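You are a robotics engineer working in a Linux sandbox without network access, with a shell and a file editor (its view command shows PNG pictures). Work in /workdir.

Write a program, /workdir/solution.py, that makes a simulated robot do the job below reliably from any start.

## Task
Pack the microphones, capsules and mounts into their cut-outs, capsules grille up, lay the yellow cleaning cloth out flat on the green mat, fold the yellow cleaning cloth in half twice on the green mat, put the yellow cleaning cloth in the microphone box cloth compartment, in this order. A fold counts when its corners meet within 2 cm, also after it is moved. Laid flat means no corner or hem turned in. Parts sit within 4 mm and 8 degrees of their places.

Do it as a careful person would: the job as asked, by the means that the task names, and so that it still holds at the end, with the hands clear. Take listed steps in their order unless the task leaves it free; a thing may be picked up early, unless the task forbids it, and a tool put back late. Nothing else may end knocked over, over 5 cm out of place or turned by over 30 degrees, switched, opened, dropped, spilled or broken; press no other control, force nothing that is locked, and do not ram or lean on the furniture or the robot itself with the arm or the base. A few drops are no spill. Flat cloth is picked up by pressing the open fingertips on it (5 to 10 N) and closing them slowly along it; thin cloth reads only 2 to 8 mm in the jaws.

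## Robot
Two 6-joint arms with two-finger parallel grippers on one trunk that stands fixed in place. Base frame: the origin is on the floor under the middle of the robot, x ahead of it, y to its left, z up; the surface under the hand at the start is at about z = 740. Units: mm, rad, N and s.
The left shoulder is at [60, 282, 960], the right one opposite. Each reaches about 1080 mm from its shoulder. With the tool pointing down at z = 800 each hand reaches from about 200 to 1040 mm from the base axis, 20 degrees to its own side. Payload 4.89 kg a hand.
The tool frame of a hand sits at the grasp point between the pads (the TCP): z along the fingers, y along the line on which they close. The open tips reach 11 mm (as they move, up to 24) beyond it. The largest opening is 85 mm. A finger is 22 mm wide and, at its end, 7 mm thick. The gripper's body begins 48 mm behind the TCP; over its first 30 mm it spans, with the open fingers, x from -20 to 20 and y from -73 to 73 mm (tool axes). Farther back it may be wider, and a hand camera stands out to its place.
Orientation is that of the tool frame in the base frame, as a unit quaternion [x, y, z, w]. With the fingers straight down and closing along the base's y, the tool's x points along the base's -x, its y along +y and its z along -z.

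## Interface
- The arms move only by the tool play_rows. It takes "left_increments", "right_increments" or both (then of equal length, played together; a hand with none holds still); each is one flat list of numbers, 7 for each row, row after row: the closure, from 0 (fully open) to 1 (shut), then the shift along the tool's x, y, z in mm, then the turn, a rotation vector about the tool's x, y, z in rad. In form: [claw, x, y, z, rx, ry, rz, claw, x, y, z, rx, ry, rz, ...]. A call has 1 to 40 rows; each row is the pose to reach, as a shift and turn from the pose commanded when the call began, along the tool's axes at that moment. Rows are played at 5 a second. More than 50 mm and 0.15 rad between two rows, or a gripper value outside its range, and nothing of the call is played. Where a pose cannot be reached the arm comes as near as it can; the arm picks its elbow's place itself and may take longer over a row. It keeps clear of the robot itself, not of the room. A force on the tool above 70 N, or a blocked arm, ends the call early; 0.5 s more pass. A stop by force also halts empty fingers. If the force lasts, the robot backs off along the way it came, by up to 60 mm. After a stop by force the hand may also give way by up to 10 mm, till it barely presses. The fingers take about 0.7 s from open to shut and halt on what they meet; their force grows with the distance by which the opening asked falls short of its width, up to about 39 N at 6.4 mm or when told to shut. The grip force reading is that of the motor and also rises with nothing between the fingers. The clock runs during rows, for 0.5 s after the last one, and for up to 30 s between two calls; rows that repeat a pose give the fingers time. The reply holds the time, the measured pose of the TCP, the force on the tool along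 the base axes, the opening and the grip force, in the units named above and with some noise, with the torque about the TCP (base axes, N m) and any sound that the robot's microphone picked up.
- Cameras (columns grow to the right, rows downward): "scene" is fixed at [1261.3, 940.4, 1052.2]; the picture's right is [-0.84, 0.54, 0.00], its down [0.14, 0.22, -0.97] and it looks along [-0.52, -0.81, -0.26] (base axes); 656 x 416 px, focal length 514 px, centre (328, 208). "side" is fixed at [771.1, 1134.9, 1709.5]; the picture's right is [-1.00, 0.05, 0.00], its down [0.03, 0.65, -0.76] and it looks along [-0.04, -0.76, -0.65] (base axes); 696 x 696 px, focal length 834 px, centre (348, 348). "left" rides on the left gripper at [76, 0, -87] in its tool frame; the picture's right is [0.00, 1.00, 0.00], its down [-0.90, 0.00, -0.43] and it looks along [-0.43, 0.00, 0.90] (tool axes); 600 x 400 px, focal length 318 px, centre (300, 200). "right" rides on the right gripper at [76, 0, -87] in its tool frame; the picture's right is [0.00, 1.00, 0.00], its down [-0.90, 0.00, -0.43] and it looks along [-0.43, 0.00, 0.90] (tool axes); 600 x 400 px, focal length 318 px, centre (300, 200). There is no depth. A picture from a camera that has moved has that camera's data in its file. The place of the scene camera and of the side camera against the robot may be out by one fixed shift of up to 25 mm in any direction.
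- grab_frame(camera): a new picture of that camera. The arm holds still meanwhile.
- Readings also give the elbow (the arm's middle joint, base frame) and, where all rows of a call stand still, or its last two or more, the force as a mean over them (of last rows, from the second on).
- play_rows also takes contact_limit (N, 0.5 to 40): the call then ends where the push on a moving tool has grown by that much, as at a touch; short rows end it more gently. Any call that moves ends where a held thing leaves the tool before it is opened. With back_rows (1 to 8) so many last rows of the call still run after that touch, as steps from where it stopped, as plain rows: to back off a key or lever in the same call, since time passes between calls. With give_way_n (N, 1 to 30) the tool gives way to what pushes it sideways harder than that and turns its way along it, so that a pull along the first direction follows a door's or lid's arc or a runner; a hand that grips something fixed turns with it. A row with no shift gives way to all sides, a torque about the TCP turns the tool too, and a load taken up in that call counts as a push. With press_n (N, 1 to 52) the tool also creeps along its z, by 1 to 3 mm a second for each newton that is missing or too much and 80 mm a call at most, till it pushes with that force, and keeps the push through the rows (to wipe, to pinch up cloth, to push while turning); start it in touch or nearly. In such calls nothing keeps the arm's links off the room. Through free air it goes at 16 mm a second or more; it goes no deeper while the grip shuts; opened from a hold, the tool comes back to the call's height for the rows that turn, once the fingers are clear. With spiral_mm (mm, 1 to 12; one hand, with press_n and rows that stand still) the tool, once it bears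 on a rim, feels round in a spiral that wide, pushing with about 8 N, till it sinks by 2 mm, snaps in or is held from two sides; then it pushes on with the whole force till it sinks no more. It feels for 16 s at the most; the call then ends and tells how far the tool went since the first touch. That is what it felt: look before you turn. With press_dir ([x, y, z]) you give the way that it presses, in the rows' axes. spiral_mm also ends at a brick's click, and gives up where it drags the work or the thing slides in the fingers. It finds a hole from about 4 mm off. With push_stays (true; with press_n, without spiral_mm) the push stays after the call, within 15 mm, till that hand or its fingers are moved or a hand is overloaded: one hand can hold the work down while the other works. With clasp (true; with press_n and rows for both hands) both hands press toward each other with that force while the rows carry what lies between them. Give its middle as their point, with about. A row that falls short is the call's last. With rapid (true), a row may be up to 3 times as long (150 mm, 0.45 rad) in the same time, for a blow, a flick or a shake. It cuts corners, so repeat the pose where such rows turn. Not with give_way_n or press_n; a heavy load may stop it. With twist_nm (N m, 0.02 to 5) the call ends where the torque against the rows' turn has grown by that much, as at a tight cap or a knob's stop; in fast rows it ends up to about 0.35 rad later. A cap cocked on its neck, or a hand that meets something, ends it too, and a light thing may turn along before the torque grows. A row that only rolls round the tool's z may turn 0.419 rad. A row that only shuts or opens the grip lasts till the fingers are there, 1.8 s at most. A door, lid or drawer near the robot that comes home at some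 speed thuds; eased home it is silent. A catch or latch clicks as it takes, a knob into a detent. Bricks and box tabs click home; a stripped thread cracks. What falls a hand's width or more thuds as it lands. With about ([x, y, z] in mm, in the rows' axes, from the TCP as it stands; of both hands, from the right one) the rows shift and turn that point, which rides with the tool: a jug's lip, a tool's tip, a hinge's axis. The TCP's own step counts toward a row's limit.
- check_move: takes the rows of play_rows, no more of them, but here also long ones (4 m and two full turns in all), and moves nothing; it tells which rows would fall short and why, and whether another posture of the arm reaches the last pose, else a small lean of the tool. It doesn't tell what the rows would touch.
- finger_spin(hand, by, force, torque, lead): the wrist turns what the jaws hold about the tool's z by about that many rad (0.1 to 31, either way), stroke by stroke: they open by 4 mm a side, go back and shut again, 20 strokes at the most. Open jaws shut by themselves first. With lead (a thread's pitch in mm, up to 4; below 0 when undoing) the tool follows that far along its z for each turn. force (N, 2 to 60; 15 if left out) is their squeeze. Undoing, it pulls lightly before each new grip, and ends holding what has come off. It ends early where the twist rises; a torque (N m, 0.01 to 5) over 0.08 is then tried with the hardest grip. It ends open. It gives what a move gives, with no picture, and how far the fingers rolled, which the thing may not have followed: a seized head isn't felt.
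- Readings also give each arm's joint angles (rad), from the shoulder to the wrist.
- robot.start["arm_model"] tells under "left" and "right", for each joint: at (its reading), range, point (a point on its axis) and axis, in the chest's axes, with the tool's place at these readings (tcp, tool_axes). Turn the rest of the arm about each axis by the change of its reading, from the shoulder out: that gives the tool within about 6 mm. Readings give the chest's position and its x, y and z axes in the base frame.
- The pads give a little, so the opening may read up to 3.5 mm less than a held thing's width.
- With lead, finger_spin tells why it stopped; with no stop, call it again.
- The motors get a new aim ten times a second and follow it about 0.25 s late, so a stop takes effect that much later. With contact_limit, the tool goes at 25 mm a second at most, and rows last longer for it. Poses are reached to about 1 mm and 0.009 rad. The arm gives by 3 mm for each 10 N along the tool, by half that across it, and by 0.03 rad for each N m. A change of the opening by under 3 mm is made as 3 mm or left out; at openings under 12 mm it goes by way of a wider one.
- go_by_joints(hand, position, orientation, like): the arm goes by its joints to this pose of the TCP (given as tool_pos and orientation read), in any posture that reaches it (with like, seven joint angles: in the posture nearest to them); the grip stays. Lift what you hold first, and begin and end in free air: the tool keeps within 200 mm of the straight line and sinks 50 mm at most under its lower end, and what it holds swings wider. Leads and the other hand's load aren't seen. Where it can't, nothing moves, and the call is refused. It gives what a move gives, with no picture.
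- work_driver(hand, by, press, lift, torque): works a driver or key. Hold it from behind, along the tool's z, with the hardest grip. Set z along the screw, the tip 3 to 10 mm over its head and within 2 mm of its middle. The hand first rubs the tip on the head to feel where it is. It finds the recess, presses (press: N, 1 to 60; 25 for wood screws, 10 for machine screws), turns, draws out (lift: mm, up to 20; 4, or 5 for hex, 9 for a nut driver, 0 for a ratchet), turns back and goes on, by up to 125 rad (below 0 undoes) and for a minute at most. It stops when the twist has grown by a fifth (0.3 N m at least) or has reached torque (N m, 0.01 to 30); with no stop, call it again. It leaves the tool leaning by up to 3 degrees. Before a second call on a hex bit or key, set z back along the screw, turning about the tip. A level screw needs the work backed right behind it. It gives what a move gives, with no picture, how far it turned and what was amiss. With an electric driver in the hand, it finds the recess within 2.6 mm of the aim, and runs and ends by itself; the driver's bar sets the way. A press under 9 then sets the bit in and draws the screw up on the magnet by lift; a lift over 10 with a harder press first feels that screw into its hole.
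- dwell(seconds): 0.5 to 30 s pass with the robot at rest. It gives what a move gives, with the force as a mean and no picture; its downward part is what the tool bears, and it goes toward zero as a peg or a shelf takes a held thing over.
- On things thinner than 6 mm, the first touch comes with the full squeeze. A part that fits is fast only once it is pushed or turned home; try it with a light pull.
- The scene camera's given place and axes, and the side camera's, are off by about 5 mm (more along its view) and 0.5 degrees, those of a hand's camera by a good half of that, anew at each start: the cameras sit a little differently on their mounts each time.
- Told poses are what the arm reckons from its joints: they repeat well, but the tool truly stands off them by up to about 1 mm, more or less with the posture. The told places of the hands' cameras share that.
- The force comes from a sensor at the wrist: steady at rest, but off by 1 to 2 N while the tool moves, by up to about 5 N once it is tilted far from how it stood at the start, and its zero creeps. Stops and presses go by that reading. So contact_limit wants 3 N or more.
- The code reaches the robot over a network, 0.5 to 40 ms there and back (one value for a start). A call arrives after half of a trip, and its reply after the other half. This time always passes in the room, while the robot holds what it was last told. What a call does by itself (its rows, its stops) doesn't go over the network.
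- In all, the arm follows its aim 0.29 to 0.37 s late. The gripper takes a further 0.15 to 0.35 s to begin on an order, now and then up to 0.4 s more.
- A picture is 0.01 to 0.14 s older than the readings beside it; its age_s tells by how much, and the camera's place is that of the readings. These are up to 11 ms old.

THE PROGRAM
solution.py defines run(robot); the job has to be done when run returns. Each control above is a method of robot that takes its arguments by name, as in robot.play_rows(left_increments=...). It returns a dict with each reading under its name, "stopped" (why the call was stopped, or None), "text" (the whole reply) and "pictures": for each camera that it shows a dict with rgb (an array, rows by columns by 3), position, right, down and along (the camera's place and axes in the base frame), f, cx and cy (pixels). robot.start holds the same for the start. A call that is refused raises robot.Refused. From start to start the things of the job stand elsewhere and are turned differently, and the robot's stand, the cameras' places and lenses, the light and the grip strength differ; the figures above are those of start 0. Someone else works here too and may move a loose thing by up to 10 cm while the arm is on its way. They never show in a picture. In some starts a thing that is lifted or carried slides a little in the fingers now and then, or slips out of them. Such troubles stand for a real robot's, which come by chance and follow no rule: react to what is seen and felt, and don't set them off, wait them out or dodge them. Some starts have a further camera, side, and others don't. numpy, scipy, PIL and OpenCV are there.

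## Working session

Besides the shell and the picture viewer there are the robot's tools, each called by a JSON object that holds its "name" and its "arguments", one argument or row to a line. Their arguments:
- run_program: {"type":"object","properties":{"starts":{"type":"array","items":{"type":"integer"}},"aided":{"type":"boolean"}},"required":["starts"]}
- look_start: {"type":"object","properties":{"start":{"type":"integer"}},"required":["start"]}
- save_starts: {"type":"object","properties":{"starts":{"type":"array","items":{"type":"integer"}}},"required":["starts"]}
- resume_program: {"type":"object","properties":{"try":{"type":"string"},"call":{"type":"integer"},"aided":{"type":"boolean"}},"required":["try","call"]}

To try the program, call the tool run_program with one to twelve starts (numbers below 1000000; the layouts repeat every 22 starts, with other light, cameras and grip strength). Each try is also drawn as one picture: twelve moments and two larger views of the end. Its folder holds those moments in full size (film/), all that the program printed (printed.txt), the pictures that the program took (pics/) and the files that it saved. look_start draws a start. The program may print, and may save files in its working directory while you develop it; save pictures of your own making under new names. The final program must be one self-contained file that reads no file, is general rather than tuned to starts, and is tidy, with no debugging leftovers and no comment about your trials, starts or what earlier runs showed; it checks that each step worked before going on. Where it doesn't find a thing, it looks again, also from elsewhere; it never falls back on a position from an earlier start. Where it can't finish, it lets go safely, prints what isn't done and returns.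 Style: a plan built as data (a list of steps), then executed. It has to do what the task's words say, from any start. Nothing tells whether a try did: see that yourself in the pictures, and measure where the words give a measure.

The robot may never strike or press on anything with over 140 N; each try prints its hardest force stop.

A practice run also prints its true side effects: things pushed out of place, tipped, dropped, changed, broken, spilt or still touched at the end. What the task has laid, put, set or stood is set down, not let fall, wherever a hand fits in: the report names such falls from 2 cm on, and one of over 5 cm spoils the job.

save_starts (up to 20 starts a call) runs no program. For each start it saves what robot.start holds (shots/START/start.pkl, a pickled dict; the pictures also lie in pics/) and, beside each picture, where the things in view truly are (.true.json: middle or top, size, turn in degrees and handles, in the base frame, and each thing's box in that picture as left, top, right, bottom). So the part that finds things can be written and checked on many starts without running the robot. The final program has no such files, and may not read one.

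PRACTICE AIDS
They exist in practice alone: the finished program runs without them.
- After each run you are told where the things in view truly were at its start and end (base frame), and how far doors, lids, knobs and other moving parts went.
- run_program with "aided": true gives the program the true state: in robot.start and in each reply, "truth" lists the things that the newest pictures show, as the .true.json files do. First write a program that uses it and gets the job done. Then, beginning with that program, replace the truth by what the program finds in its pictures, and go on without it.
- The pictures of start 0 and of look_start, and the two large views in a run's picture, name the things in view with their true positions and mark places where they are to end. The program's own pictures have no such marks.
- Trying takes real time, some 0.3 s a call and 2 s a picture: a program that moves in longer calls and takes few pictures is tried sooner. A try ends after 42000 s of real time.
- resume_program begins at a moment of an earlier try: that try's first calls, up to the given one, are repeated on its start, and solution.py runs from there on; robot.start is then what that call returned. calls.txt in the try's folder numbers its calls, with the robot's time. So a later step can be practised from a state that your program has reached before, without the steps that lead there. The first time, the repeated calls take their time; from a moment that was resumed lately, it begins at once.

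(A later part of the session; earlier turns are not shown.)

View /workdir/v/a.jpg

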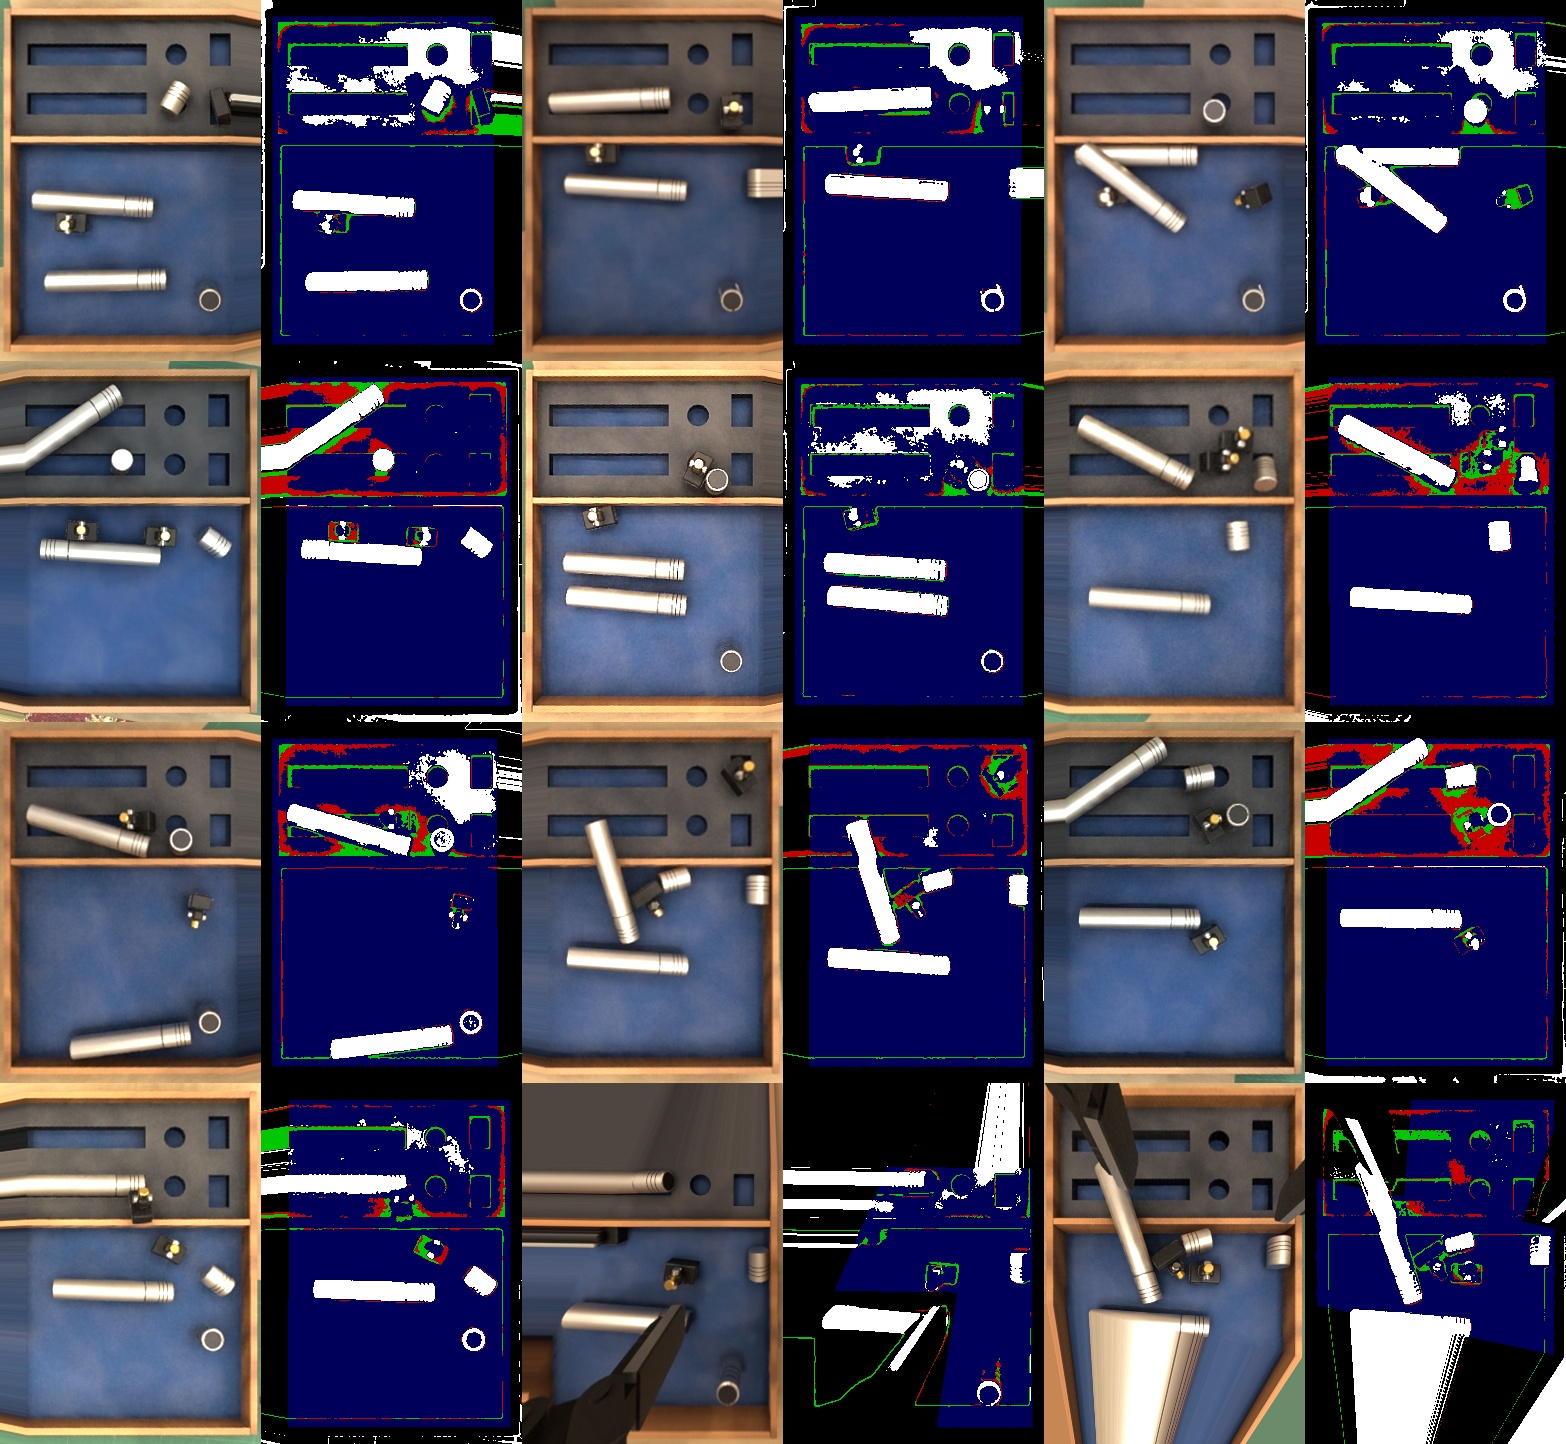

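```bash
cd /workdir && ls && wc -l fin/* && cat build.sh && cat fin/c_kit.py
```

```text
build.sh
coll.pkl
cyc.py
dv.py
exp1.py
exp10.py
exp11.py
exp12.py
exp13.py
exp14.py
exp15.py
exp16.py
exp17.py
exp18.py
exp19.py
exp2.py
exp20.py
exp21.py
exp22.py
exp3.py
exp4.py
exp5.py
exp6.py
exp7.py
exp8.py
exp9.py
exph.py
exphead.py
fake.py
fake2.py
fake3.py
fake4.py
fake5.py
fake6.py
fake7.py
fake8.py
fin
lastpics.py
lay.py
mk.sh
mont.py
old
parked.pkl
pics
reach.py
runs
shots
show.py
solution.py
src
st.py
start0
t1.py
t10.py
t11.py
t12.py
t13.py
t14.py
t15.py
t16.py
t17.py
t18.py
t19.py
t2.py
t20.py
t21.py
t3.py
t4.py
t5.py
t6.py
t7.py
t8.py
t9.py
tools_summary.py
u1.py
u10.py
u11.py
u12.py
u13.py
u14.py
u15.py
u16.py
u17.py
u18.py
u19.py
u2.py
u20.py
u21.py
u22.py
u23.py
u3.py
u4.py
u5.py
u6.py
u7.py
u8.py
u9.py
v
var.sh
wall.py
x1.py
x2.py
x3.py
x4.py
xh.py
y1.py
y2.py
y3.py
   233 fin/a_motion.py
   189 fin/b_vision.py
   149 fin/c_kit.py
   141 fin/d_cloth.py
    68 fin/dev.py
   181 fin/e_scene.py
   248 fin/f_pack.py
   218 fin/g_hands.py
   193 fin/h_flatten.py
   230 fin/i_fold.py
    60 fin/j_plan.py
  1910 total
#!/bin/bash
cd /workdir; mode=$1; shift
if [ $mode = final ]; then cat fin/[a-j]_*.py | grep -vE '^\s*log\(' > solution.py; else cat fin/[a-j]_*.py fin/dev.py "$@" > solution.py; fi
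python3 -c "import ast;ast.parse(open('/workdir/solution.py').read())"


# ---------------------------------------------------------------- the box and its parts

FLOOR, FOAM, RIM = 8.0, 18.0, 28.0            # heights over the table
BOX_HALF, INNER_HALF = (125.0, 170.0), (119.0, 164.0)
DIVIDER, COMPARTMENT = -40.5, 63.0            # along the box's y
COMPARTMENT_HALF = (119.0, 101.0)
CUT_OUTS = {                                  # x, y, and the yaw of the part's long side
    "microphone": [(-45.4, -78.5, 0.0), (-45.4, -128.5, 0.0)],
    "capsule": [(45.8, -78.5, 0.0), (45.8, -128.5, 0.0)],
    "mount": [(90.8, -73.5, np.pi / 2), (90.8, -133.5, np.pi / 2)],
}
SIZES = {"microphone": (120.0, 20.0, 20.0), "capsule": (21.0, 21.0, 28.0), "mount": (32.0, 20.0, 33.0)}


def compartment_of(box):
    return np.r_[placed(box, [0, COMPARTMENT, 0])[:2], box[2]]


def box_outline(filled):
    """The edges of the box's two halves, and of the cut-outs but for the filled ones."""
    points = rectangle((0, -103.4), (118.5, 60.1), 18, 12, (RIM, FOAM), "warm")
    points += rectangle((0, 62.8), (118.5, 100.8), 18, 12, (RIM, FLOOR), "warm")
    for kind, index in itertools.product(CUT_OUTS, (0, 1)):
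        middle, half = CUT_OUTS[kind][index][:2], {"microphone": (61.0, 11.1), "mount": (10.4, 16.5)}.get(kind)
        if (kind, index) not in filled:
            points += rectangle(middle, half, 3, 8, (FOAM, FOAM), "red") if half else circle(middle, 10.8, (FOAM, FOAM), "red")
    return np.array(points)


def find_box(picture, around, half):
    """Rough pose of the box from the colours of its compartment, foam and divider, or None."""
    def pattern(x, y):
        inner = (abs(x) < INNER_HALF[0]) & (abs(y) < INNER_HALF[1])
        rim = (abs(x) < BOX_HALF[0] + 12) & (abs(y) < BOX_HALF[1] + 12) & ~inner
        return [(inner & (y > DIVIDER)) - 2.0 * rim, (inner & (y < DIVIDER)) - 2.0 * rim, 3.0 * (inner & (abs(y - DIVIDER) < 4))]

    return match(picture, around, half, FOAM, ("blue yellow", "grey", "wood"), pattern, 0.4)


Part = namedtuple("Part", "kind pose level")


def top_outline(kind, level):
    """The edges of a part's top that show on any ground: grille, stud, or the two ends."""
    top = (level + SIZES[kind][2],) * 2
    if kind == "capsule":
        return np.array(circle((0, 0), 8.6, top, "red"))
    if kind == "mount":
        return np.array(circle((0, 0), 4.8, top, "less red"))
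    return np.array(side((59.5, -3), (59.5, 3), 6, top, "less red") + side((-59.5, 3), (-59.5, -3), 6, top, "less red"))


def level_at(box, point):
    """Height over the table of what a part stands on at this point."""
    x, y, _ = within(box, point)
    if abs(x) > BOX_HALF[0] or abs(y) > BOX_HALF[1]:
        return 0.0
    sunk = any(np.hypot(x - cut[0], y - cut[1]) < 6 for cuts in CUT_OUTS.values() for cut in cuts)
    return FLOOR if sunk or y > DIVIDER else FOAM


def peaks(score, least, apart):
    rows, columns = np.nonzero((score > least) & (score == ndimage.maximum_filter(score, apart)))
    return sorted(zip(columns, rows), key=lambda cell: -score[cell[::-1]])[:6]


def rings(light):
    """Cells round which the bright ring of a capsule shows."""
    x, y = np.meshgrid(*[np.arange(-14, 15)] * 2)
    radius, sector = np.hypot(x, y), np.floor(np.arctan2(y, x) * 4 / np.pi) % 8
    steps = []
    for index in range(8):
        bands = [(sector == index) & (abs(radius - middle) < 0.9) for middle in (9.6, 5.5, 13.0)]
        ring, inside, outside = (cv2.filter2D(light, -1, (band / band.sum()).astype(np.float32)) for band in bands)
        steps.append(ring - np.maximum(inside, outside))
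    return peaks(np.sort(steps, axis=0)[1:4].mean(0), 0.3, 11)


def studs(light, chart, compartment):
    """Cells at which the stud of a mount shows: a bright spot that is brass, or sits on black amid the blue."""
    red, green, blue = np.moveaxis(cv2.blur(chart.hue, (3, 3)), 2, 0)
    brass = (green - blue > 0.07 + 0.8 * (red - green)) & (green - blue > 0.13) & (red > green) & (light > 1.2)
    black = compartment & (abs(blue - red) < 0.07) & (light < 0.9)
    brassy, on_black, dark = (ndimage.uniform_filter(mask.astype(float), size)
                              for mask, size in ((brass, 15), (black, 31), ((light < 1.25) & chart.seen, 25)))
    glow = ndimage.gaussian_filter(np.minimum(light, 2.2) + brass, 3.0)
    return peaks(glow * ((brassy > 0.02) | (on_black > 0.15)) * (dark > 0.5), 1.4, 21)


def mount_pose(picture, middle, level, on_blue):
    """The pose round this stud at which the base's edges and the bright ends of the cross-bolt show best."""
    base = np.array(rectangle((0, 0), (15.8, 9.8), 2, 3, (level + 0.5, level + 13.5), "cool" if on_blue else "blue"))
    red = cv2.blur(picture["rgb"][..., 0].astype(np.float32), (5, 5))
    poses, edges, bolts = [np.r_[middle[:2], yaw] for yaw in np.arange(24) * np.pi / 24], [], []
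    for pose in poses:
        points, pixels, _, _ = find_edges(picture, base, pose, 3)
        edges.append((np.linalg.norm(project(picture, placed(pose, points)) - pixels, axis=1) < 1.5).sum())
        bolts.append(sample(red, project(picture, placed(pose, [[[0, -8, level + 23], [0, 8, level + 23]]]))).min())
    pose = poses[np.argmax(np.array(edges) + (4.0 if on_blue else 30.0) * np.array(bolts) / max(max(bolts), 1.0))]
    return fit_outline([picture], np.r_[top_outline("mount", level), base], pose, (3, 2))[0] if on_blue else pose


def find_parts(picture, box):
    """The parts that the picture shows standing, or for a microphone lying, in or beside the box."""
    chart = Chart(picture, box, 290.0, FLOOR + 24.0, 1.0)
    local = within(box, chart.points)
    inner = chart.seen & (abs(local[..., :2]) < INNER_HALF).all(2)
    if inner.sum() < 1000:
        return []
    light = (chart.rgb[..., 0] / np.median(chart.rgb[..., :2][inner]) * chart.seen).astype(np.float32)
    guesses = []
    metal = (light > 1.3) & (abs(chart.hue[..., 0] - chart.hue[..., 2] - 0.035) < 0.09)
    metal = ndimage.binary_opening(ndimage.binary_closing(metal, np.ones((4, 4))), np.ones((4, 4)))
    for blob in blobs(metal, 600):
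        cell, size, degrees = cv2.minAreaRect(cv2.findNonZero(blob.astype(np.uint8)))
        if 100 < max(size) < 145 and min(size) < 32:
            guesses.append(("microphone", cell, box[2] + np.radians(degrees + 90 * (size[1] > size[0]))))
    guesses += [("capsule", cell, 0.0) for cell in rings(light)]
    guesses += [("mount", cell, 0.0) for cell in studs(light, chart, inner & (local[..., 1] > DIVIDER + 10))]
    parts = []
    for kind, cell, yaw in guesses:
        pixel = project(picture, chart.point(cell))
        level = level_at(box, on_level(picture, pixel, TABLE + FLOOR + SIZES[kind][2]))
        middle = on_level(picture, pixel, TABLE + level + SIZES[kind][2] - 5.0 * (kind == "microphone"))
        if any(clearance(middle, part.pose, np.divide(SIZES[part.kind][:2], 2)) < 6 for part in parts):
            continue
        pose, share, _ = fit_outline([picture], top_outline(kind, level), np.r_[middle[:2], yaw], (5, 3, 2))
        if kind == "microphone":
            pose = np.r_[(middle + heading(yaw) * (heading(yaw) @ at(pose - middle, 0)))[:2], yaw]
        if share > {"microphone": 0.45, "capsule": 0.8, "mount": 0.3}[kind]:
            if kind == "mount":
                pose = mount_pose(picture, pose, level, level == FLOOR and within(box, middle)[1] > DIVIDER)
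            parts.append(Part(kind, pose, level))
    return parts


def clearance(points, pose, half):
    """Distance of the points from a rectangle, negative inside."""
    excess = abs(within(pose, points)[..., :2]) - half
    return np.linalg.norm(np.maximum(excess, 0), axis=-1) + np.minimum(excess.max(-1), 0)


def room_at_box(box, balls):
    """The least gap between these balls (x, y, z, radius) and the box's walls or its packed half."""
    points, foam = balls[:, :3], np.r_[placed(box, [0, -103, 0])[:2], box[2]]
    solids = [(abs(clearance(points, box, np.add(INNER_HALF, 3))) - 3, RIM), (clearance(points, foam, (119, 65)), FLOOR + SIZES["mount"][2])]
    return min((np.hypot(np.maximum(aside, 0), np.maximum(points[:, 2] - TABLE - top, 0)) - balls[:, 3]).min() for aside, top in solids)
```

```bash
cd /workdir && cat fin/a_motion.py fin/b_vision.py
```

```text
"""Packs a microphone kit, then lays out, folds and stows its cleaning cloth, guided by the hands' cameras."""
import itertools
from collections import namedtuple
from functools import partial

import cv2
import numpy as np
from scipy import ndimage, optimize
from scipy.spatial.transform import Rotation

HANDS = ("left", "right")
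UP = np.array([0.0, 0.0, 1.0])
TIP = 24.0            # the shut fingertips end this far beyond the TCP
FULL_OPEN = 85.0
TABLE = 740.0
CAMERA = np.array([76.0, 0.0, -87.0 - TIP])       # from the fingertips, in the tool's axes


class Halt(Exception):
    """A step cannot go on."""


# ---------------------------------------------------------------- geometry and motion

def other_than(hand):
    return HANDS[hand == HANDS[0]]


def unit(v):
    return np.asarray(v, float) / max(np.linalg.norm(v), 1e-9)


def heading(angle):
    return np.array([np.cos(angle), np.sin(angle), 0.0])


def angle_of(v):
    return float(np.arctan2(v[1], v[0]))


def wrap(angle, period=2 * np.pi):
    return (angle + period / 2) % period - period / 2


def at(point, z):
    return np.array([point[0], point[1], z], float)


def turn(vector):
    return Rotation.from_rotvec(vector).as_matrix()


def tool_down(yaw, lean=0.0):
    """Tool axes with the camera looking toward `yaw`, the fingers leaning that way by `lean`."""
    return turn(UP * yaw) @ turn([0.0, -lean, 0.0]) @ np.diag([-1.0, 1.0, -1.0])


class Arm:
    """Geometry of one arm and the pose and opening that it was last told."""
    UPPER_ARM, FOREARM = 425.0, 392.0
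    LONGEST, SHORTEST, ROLL = 806.0, 170.0, 2.9

    def __init__(self, name, start):
        self.name = name
        points = np.array(start["arm_model"][name]["point"], float)
        self.base = points[0] + np.array(start["chest position"], float)
        self.offset = 135.0 * np.sign(points[0][1])
        self.opening = min(start[name + "_opening"], FULL_OPEN)
        self.sync(start)

    def sync(self, reply):
        self.axes = Rotation.from_quat(reply[self.name + "_orientation"]).as_matrix()
        self.tip = np.array(reply[self.name + "_tool_pos"], float) + TIP * self.axes[:, 2]

    def bearing(self, point):
        return angle_of(point - self.base)

    def wrist(self, tip, axes):
        """The way that the arm points, the way of the wrist's link, and the wrist's place from the shoulder."""
        last = tip - (242.0 + TIP) * axes[:, 2] - self.base
        radius = max(np.hypot(last[0], last[1]), abs(self.offset))
        ahead = heading(angle_of(last) + np.arcsin(self.offset / radius))
        link = unit(np.cross(axes[:, 2], np.cross(UP, ahead)))
        return ahead, link, last - 100.0 * link

    def posture(self, tip, axes):
        """Distance from the shoulder to the wrist, and the roll of the last joint."""
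        ahead, link, wrist = self.wrist(tip, axes)
        span = np.hypot(wrist @ ahead, wrist[2])
        return (span if wrist @ ahead > 0 else 0.0), np.arctan2(-link @ axes[:, 1], -link @ axes[:, 0])

    def reaches(self, tip, axes, margin=0.0):
        span, roll = self.posture(tip, axes)
        return self.SHORTEST + margin <= span <= self.LONGEST - margin and abs(roll) <= self.ROLL

    def stretched(self, tip, axes):
        """The axes, leaned along the arm by as little as brings the tip within reach."""
        span = self.posture(tip, axes)[0]
        if self.SHORTEST <= span <= self.LONGEST:
            return axes
        hinge = np.cross(heading(self.bearing(tip)), UP) * (1.0 if span > self.LONGEST else -1.0)
        best, least = axes, np.inf
        for lean in np.arange(0.01, 1.0, 0.01):
            leaned = turn(hinge * lean) @ axes
            if leaned[2, 2] > -0.55:
                break
            span = self.posture(tip, leaned)[0]
            miss = max(span - self.LONGEST, self.SHORTEST - span)
            if miss < least:
                best, least = leaned, miss
            if miss <= 0:
                break
        return best

    def upright(self, point, yaw, wish=0.0, most=0.5):
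        """The lean about the closing line, as near to the wish as may be, that reaches down to this point; or None."""
        for lean in sorted(np.arange(-most, most + 0.01, 0.02), key=lambda lean: abs(lean - wish)):
            if all(self.reaches(point + UP * rise, tool_down(yaw, lean), 3.0) for rise in (0, 30)):
                return lean
        return None

    def body(self, tip, axes, opening):
        """Balls (x, y, z, radius) that stand for the hand with its camera and the arm, with the room that the robot keeps round it."""
        half = opening / 2
        fingers = [(half + 4, -12, 13), (half + 10, -40, 16), (18 + 0.9 * half, -55, 20), (45 + 0.24 * half, -88, 22)]
        hand = np.array([(0, sign * y, z, radius) for y, z, radius in fingers for sign in (-1, 1)] + [
            (0, 0, -95, 32), (0, 0, -135, 42), (-45, 0, -110, 22), (*CAMERA, 24), (0, 0, -180, 45), (0, 0, -266, 55)], float)
        hand[:, :3] = tip + hand[:, :3] @ axes.T
        ahead, _, wrist = self.wrist(tip, axes)
        end = ahead * (wrist @ ahead) + UP * wrist[2]
        span = np.clip(np.linalg.norm(end), self.SHORTEST, self.LONGEST)
        rise = np.arctan2(end[2], end @ ahead) + np.arccos(
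            (self.UPPER_ARM ** 2 + span ** 2 - self.FOREARM ** 2) / (2 * self.UPPER_ARM * span))
        elbow = self.UPPER_ARM * (np.cos(rise) * ahead + np.sin(rise) * UP)
        inward = np.cross(ahead, UP) * self.offset
        links = [(np.r_[[wrist, (wrist + end) / 2], np.linspace(end, elbow, 7)], 52.0),
                 (np.r_[[elbow + inward / 2], inward + np.linspace(elbow, 0 * elbow, 7)], 90.0)]
        return np.concatenate([hand] + [np.c_[self.base + points, np.full(len(points), radius)] for points, radius in links])

    def spelled(self, tip, axes):
        """A pose as tip, lean and yaw; between two of them the roll goes the way round that the last joint allows."""
        lean = unit(np.cross(-UP, axes[:, 2])) * np.arccos(np.clip(-axes[2, 2], -1.0, 1.0))
        free = self.bearing(tip) + wrap(self.posture(tip, axes)[1])
        return np.r_[tip, lean, free + wrap(angle_of(-(turn(-lean) @ axes)[:, 0]) - free)]


class Rig:
    """Moves the fingertips of one or both hands through waypoints in the base frame."""

    def __init__(self, robot):
        self.robot = robot
        self.reply = robot.start
        self.arms = {name: Arm(name, robot.start) for name in HANDS}

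    def read(self, hand, what):
        return self.reply[f"{hand}_{what}"]

    def gap(self, rows):
        """The least distance between the arms in these rows; a hand without rows stands still."""
        one, other = (np.array([arm.body(*pose) for pose in rows.get(hand, [(arm.tip, arm.axes, arm.opening)])])
                      for hand, arm in self.arms.items())
        one, other = one[:, :, None], other[:, None]
        return (np.linalg.norm(one[..., :3] - other[..., :3], axis=-1) - one[..., 3] - other[..., 3]).min()

    def rows(self, ways, step):
        """Rows (tip, axes, opening) for each hand; the hands pass their waypoints together."""
        last = {hand: (self.arms[hand].tip, self.arms[hand].axes, self.arms[hand].opening) for hand in ways}
        rows = {hand: [last[hand]] for hand in ways}
        for index in range(max(map(len, ways.values()))):
            ends = {}
            for hand, way in ways.items():
                given = tuple(way[min(index, len(way) - 1)]) + (None, None)
                goal = tuple(old if new is None else new for old, new in zip(last[hand], given))
                ends[hand] = [np.r_[self.arms[hand].spelled(*pose[:2]), pose[2]] for pose in (last[hand], goal)]
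                last[hand] = goal
            count = max(max(np.linalg.norm((end - start)[:3]) / step, np.linalg.norm((end - start)[3:7]) / 0.14, 1.0)
                        for start, end in ends.values())
            for share in np.linspace(0.0, 1.0, int(np.ceil(count - 1e-6)) + 1)[1:]:
                goals = {}
                for hand, (start, end) in ends.items():
                    mix = start + share * (end - start)
                    goals[hand] = mix[:3], self.arms[hand].stretched(mix[:3], turn(mix[3:6]) @ tool_down(mix[6])), mix[7]
                self.extend(rows, goals)
        return {hand: own[1:] for hand, own in rows.items()}

    @staticmethod
    def extend(rows, goals):
        """Adds each hand's goal to its rows, in as many steps as the robot needs."""
        starts = {hand: rows[hand][-1] for hand in goals}
        spins = {hand: Rotation.from_matrix(goals[hand][1] @ starts[hand][1].T).as_rotvec() for hand in goals}
        count = int(max(max((np.linalg.norm(goals[hand][0] - starts[hand][0]) + TIP * np.linalg.norm(spin)) / 49.5,
                            np.linalg.norm(spin) / 0.148) for hand, spin in spins.items())) + 1
        for share in np.arange(1, count + 1) / count:
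            for hand, (tip, axes, opening) in starts.items():
                rows[hand].append((tip + share * (goals[hand][0] - tip), turn(share * spins[hand]) @ axes,
                                   opening + share * (goals[hand][2] - opening)))

    def play(self, rows, **options):
        """Plays the rows and returns why they were stopped, or None."""
        for first in range(0, max(map(len, rows.values())), 40):
            increments = {}
            for hand, own in rows.items():
                arm, flat = self.arms[hand], []
                for tip, axes, opening in own[first:first + 40]:
                    flat.append(np.clip(1.0 - opening / FULL_OPEN, 0.0, 1.0))
                    flat.extend(arm.axes.T @ (tip - arm.tip - TIP * (axes[:, 2] - arm.axes[:, 2])))
                    flat.extend(Rotation.from_matrix(arm.axes.T @ axes).as_rotvec())
                increments[hand + "_increments"] = [float(value) for value in flat]
            self.reply = self.robot.play_rows(**increments, **options)
            stopped = self.reply["stopped"]
            for hand, own in rows.items():
                arm = self.arms[hand]
                arm.tip, arm.axes, arm.opening = own[first:first + 40][-1]
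                miss = np.linalg.norm(arm.tip - TIP * arm.axes[:, 2] - self.read(hand, "tool_pos"))
                if miss > 15.0 and not stopped:
                    stopped = f"the {hand} hand fell short"
            if stopped or "press_n" in options:
                for hand in rows:
                    self.arms[hand].sync(self.reply)
            if stopped:
                return stopped
        return None

    def move(self, step=45.0, hold=0, options=None, **ways):
        """ways: for each hand a list of (tip, axes, opening); None keeps what was before."""
        rows = self.rows(ways, step)
        if self.gap(rows) < min(-6.0, self.gap({}) - 3.0):
            log("MEET", round(self.gap(rows)), round(self.gap({})))
            return "the arms would meet"
        return self.play({hand: own + own[-1:] * hold for hand, own in rows.items()}, **(options or {}))

    def picture(self, camera):
        return self.robot.grab_frame(camera=camera)["pictures"][camera]


# ---------------------------------------------------------------- pictures

def project(picture, points):
    """Pixels at which the picture shows these points."""
    rel = np.asarray(points, float) - picture["position"]
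    depth = np.maximum(rel @ picture["along"], 1e-3)
    return np.stack([picture["cx"] + picture["f"] * (rel @ picture["right"]) / depth,
                     picture["cy"] + picture["f"] * (rel @ picture["down"]) / depth], -1) - 0.5


def rays(picture, pixels):
    pixels = np.asarray(pixels, float) + 0.5
    return (picture["along"] + (pixels[..., :1] - picture["cx"]) / picture["f"] * picture["right"]
            + (pixels[..., 1:] - picture["cy"]) / picture["f"] * picture["down"])


def on_level(picture, pixels, z):
    """Where the rays through these pixels meet the level z."""
    ray = rays(picture, pixels)
    return picture["position"] + ray * ((z - picture["position"][2]) / np.minimum(ray[..., 2:], -1e-3))


def remounted(picture, error):
    """The picture with its camera shifted and turned by this error of its mount."""
    axes = np.c_[picture["right"], picture["down"], picture["along"]]
    right, down, along = (axes @ turn(error[3:])).T
    return dict(picture, position=picture["position"] + axes @ error[:3], right=right, down=down, along=along)


def sample(image, pixels):
    pixels = np.asarray(pixels, np.float32)
    return cv2.remap(image, pixels[..., 0], pixels[..., 1], cv2.INTER_LINEAR, borderMode=cv2.BORDER_REPLICATE)


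def in_sight(picture, pixels, border=2.0):
    """Which of these pixels lie in the picture and are not hidden by the fingers."""
    height, width = picture["rgb"].shape[:2]
    column, row = pixels[..., 0], pixels[..., 1]
    inside = (column > border) & (column < width - 1 - border) & (row > border) & (row < height - 1 - border)
    side, down = (column - picture["cx"]) / picture["f"], (row - picture["cy"]) / picture["f"]
    if picture.get("opening", FULL_OPEN) < FULL_OPEN - 1:
        return inside & (down < 0.04)
    return inside & ((down < 0.125) | (abs(side) < 0.31))


def placed(pose, points):
    """Base-frame points from points given in the frame of a pose (x, y, yaw) on the table."""
    return np.asarray(points, float) @ turn(UP * pose[2]).T + at(pose, TABLE)


def within(pose, points):
    return (np.asarray(points, float) - at(pose, TABLE)) @ turn(UP * pose[2])


class Chart:
    """A picture redrawn as seen from straight above, true to scale at one height over the table."""

    def __init__(self, picture, pose, half, height=0.0, scale=2.0):
        self.pose, self.half, self.height, self.scale = pose, half, height, scale
        count = int(round(2 * half / scale)) + 1
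        self.points = self.point(np.dstack(np.meshgrid(np.arange(count), np.arange(count))))
        pixels = project(picture, self.points)
        self.seen = in_sight(picture, pixels)
        self.rgb = sample(picture["rgb"].astype(np.float32), pixels)
        self.hue = self.rgb / (self.rgb.sum(2, keepdims=True) + 10.0)

    def point(self, cells):
        flat = np.asarray(cells, float) * self.scale - self.half
        return placed(self.pose, np.concatenate([flat, np.full_like(flat[..., :1], self.height)], -1))

    def cell(self, points):
        return (within(self.pose, points)[..., :2] + self.half) / self.scale

    def shows(self, *colours):
        red, green, blue = np.moveaxis(self.hue, 2, 0)
        masks = {
            "blue": (blue - red > 0.09) & (blue - green > 0.03),
            "green": (green - red > 0.05) & (green - blue > 0.04),
            "yellow": (green - blue > 0.19) & (red > green),
            "wood": (red - blue > 0.09) & (green - blue > 0.025) & (green - blue < 0.17) & (red - green < 0.17),
            "grey": (abs(red - blue) < 0.08) & (abs(green - (red + blue) / 2) < 0.03),
        }
        return self.seen & np.any([masks[colour] for colour in colours], axis=0)


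def match(picture, around, half, height, colours, pattern, least):
    """The pose round this point at which the pattern's weights, one layer for each colour, suit the picture best."""
    scale, reach = 5.0, 56
    chart = Chart(picture, np.r_[around[:2], 0.0], half + scale * reach, height, scale)
    layers = [chart.shows(*colour.split()).astype(np.float32) for colour in colours]
    grid = np.dstack(np.meshgrid(*[np.arange(-reach, reach + 1) * scale] * 2))
    best, pose = least, None
    for yaw in np.radians(np.arange(0, 360, 4)):
        weights = np.float32(pattern(*np.moveaxis(grid @ turn(UP * yaw)[:2, :2], 2, 0)))
        score = sum(cv2.matchTemplate(layer, weight, cv2.TM_CCORR) for layer, weight in zip(layers, weights))
        _, top, _, cell = cv2.minMaxLoc(score / np.maximum(weights, 0).sum())
        if top > best:
            best, pose = top, np.r_[chart.point(np.add(cell, reach))[:2], yaw]
    return pose


def blobs(mask, least):
    """The connected parts of the mask with at least so many cells, largest first."""
    labels, _ = ndimage.label(mask)
    sizes = np.bincount(labels.ravel())[1:]
    return [labels == index + 1 for index in np.argsort(-sizes) if sizes[index] >= least]


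# ---------------------------------------------------------------- outlines

SHADES = {"red": (1, 0, 0), "less red": (-1, 0, 0), "blue": (0, 0, 1), "warm": (0.5, 0, -0.5), "cool": (-0.7, 0, 0.7)}


def side(start, end, count, heights, shade):
    """Points of a straight edge with the outside to its right.

    Each is (x, y, normal x, normal y, height seen from outside, height seen from inside, shade),
    where the shade is the mix of colours that is stronger on the outside.
    """
    normal = np.cross(unit(at(np.subtract(end, start), 0)), UP)[:2]
    return [(*point, *normal, *heights, *SHADES[shade]) for point in np.linspace(start, end, count)]


def rectangle(middle, half, inset, spacing, heights, shade):
    points = []
    for quarter in range(4):
        out, along = heading(quarter * np.pi / 2)[:2], heading((quarter + 1) * np.pi / 2)[:2]
        reach = abs(along) @ half - inset
        centre = np.add(middle, out * (abs(out) @ half))
        count = int(np.clip(2 * reach / spacing, 5, 12))
        points += side(centre - along * reach, centre + along * reach, count, heights, shade)
    return points


def circle(middle, radius, heights, shade, sense=1.0):
    normals = [heading(angle)[:2] for angle in np.arange(16) * np.pi / 8]
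    return [(*(middle + radius * n), *(sense * n), *heights, *SHADES[shade]) for n in normals]


def find_edges(picture, outline, pose, reach):
    """For each point of the outline, the strongest fitting edge within `reach` pixels."""
    normals = np.c_[outline[:, 2:4], np.zeros(len(outline))]
    outside = ((within(pose, picture["position"])[:2] - outline[:, :2]) * outline[:, 2:4]).sum(1) > 0
    points = np.c_[outline[:, :2], np.where(outside, outline[:, 4], outline[:, 5])]
    pixels = project(picture, placed(pose, points))
    along = project(picture, placed(pose, points + np.cross(UP, normals))) - pixels
    along /= np.linalg.norm(along, axis=1, keepdims=True)
    across = along[:, ::-1] * [-1, 1]
    across *= np.sign(((project(picture, placed(pose, points + normals)) - pixels) * across).sum(1))[:, None]
    offsets = np.arange(-reach - 1, reach + 1.01, 0.5)
    line = pixels[:, None] + offsets[:, None] * across[:, None]
    rgb = picture["rgb"].astype(np.float32)
    colours = sum(sample(rgb, line + shift * along[:, None]) for shift in (-1.5, 0, 1.5)) / 3
    profile = (colours * outline[:, None, 6:]).sum(2)
    rise = profile[:, 2:] - profile[:, :-2]
    peak = np.clip(rise.argmax(1), 1, rise.shape[1] - 2)
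    before, top, after = (rise[np.arange(len(peak)), peak + shift] for shift in (-1, 0, 1))
    offset = offsets[peak + 1] + 0.25 * (before - after) / np.minimum(before - 2 * top + after, -1e-6)
    visible = in_sight(picture, pixels, reach + 3)
    found = visible & (top >= np.maximum(np.maximum(before, after), 0.045 * colours.mean((1, 2)) + 0.5))
    return points[found], (pixels + offset[:, None] * across)[found], across[found], visible.sum()


def tamed(misses):
    """Residuals in which the outliers count for little."""
    return np.sign(misses) * np.sqrt(np.log1p(misses ** 2))


def fit_outline(pictures, outline, pose, reaches=(6, 3, 2), calibrate=False):
    """Pose of an outline that suits the pictures, the share of it confirmed, and the camera's error."""
    spread = np.array([20, 20, 0.3] + [2.0, 2.0, 4.0, 0.003, 0.003, 0.003] * calibrate)
    guess = np.r_[pose[:3], np.zeros(6 * calibrate)]
    value = guess

    def views(value):
        return [remounted(picture, value[3:]) for picture in pictures] if calibrate else pictures

    def misses(value, edges):
        return np.concatenate([((project(view, placed(value, points)) - pixels) * across).sum(1)
                               for view, (points, pixels, across, _) in zip(views(value), edges)])

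    for reach in reaches:
        edges = [find_edges(view, outline, value, reach) for view in views(value)]
        value = optimize.least_squares(lambda v: np.r_[tamed(misses(v, edges) / (0.2 * reach)), (v - guess) / spread],
                                       value, x_scale=spread).x
    share = (abs(misses(value, edges)) < 1.0).sum() / max(sum(edge[3] for edge in edges), 12)
    return value[:3], share, value[3:]
```

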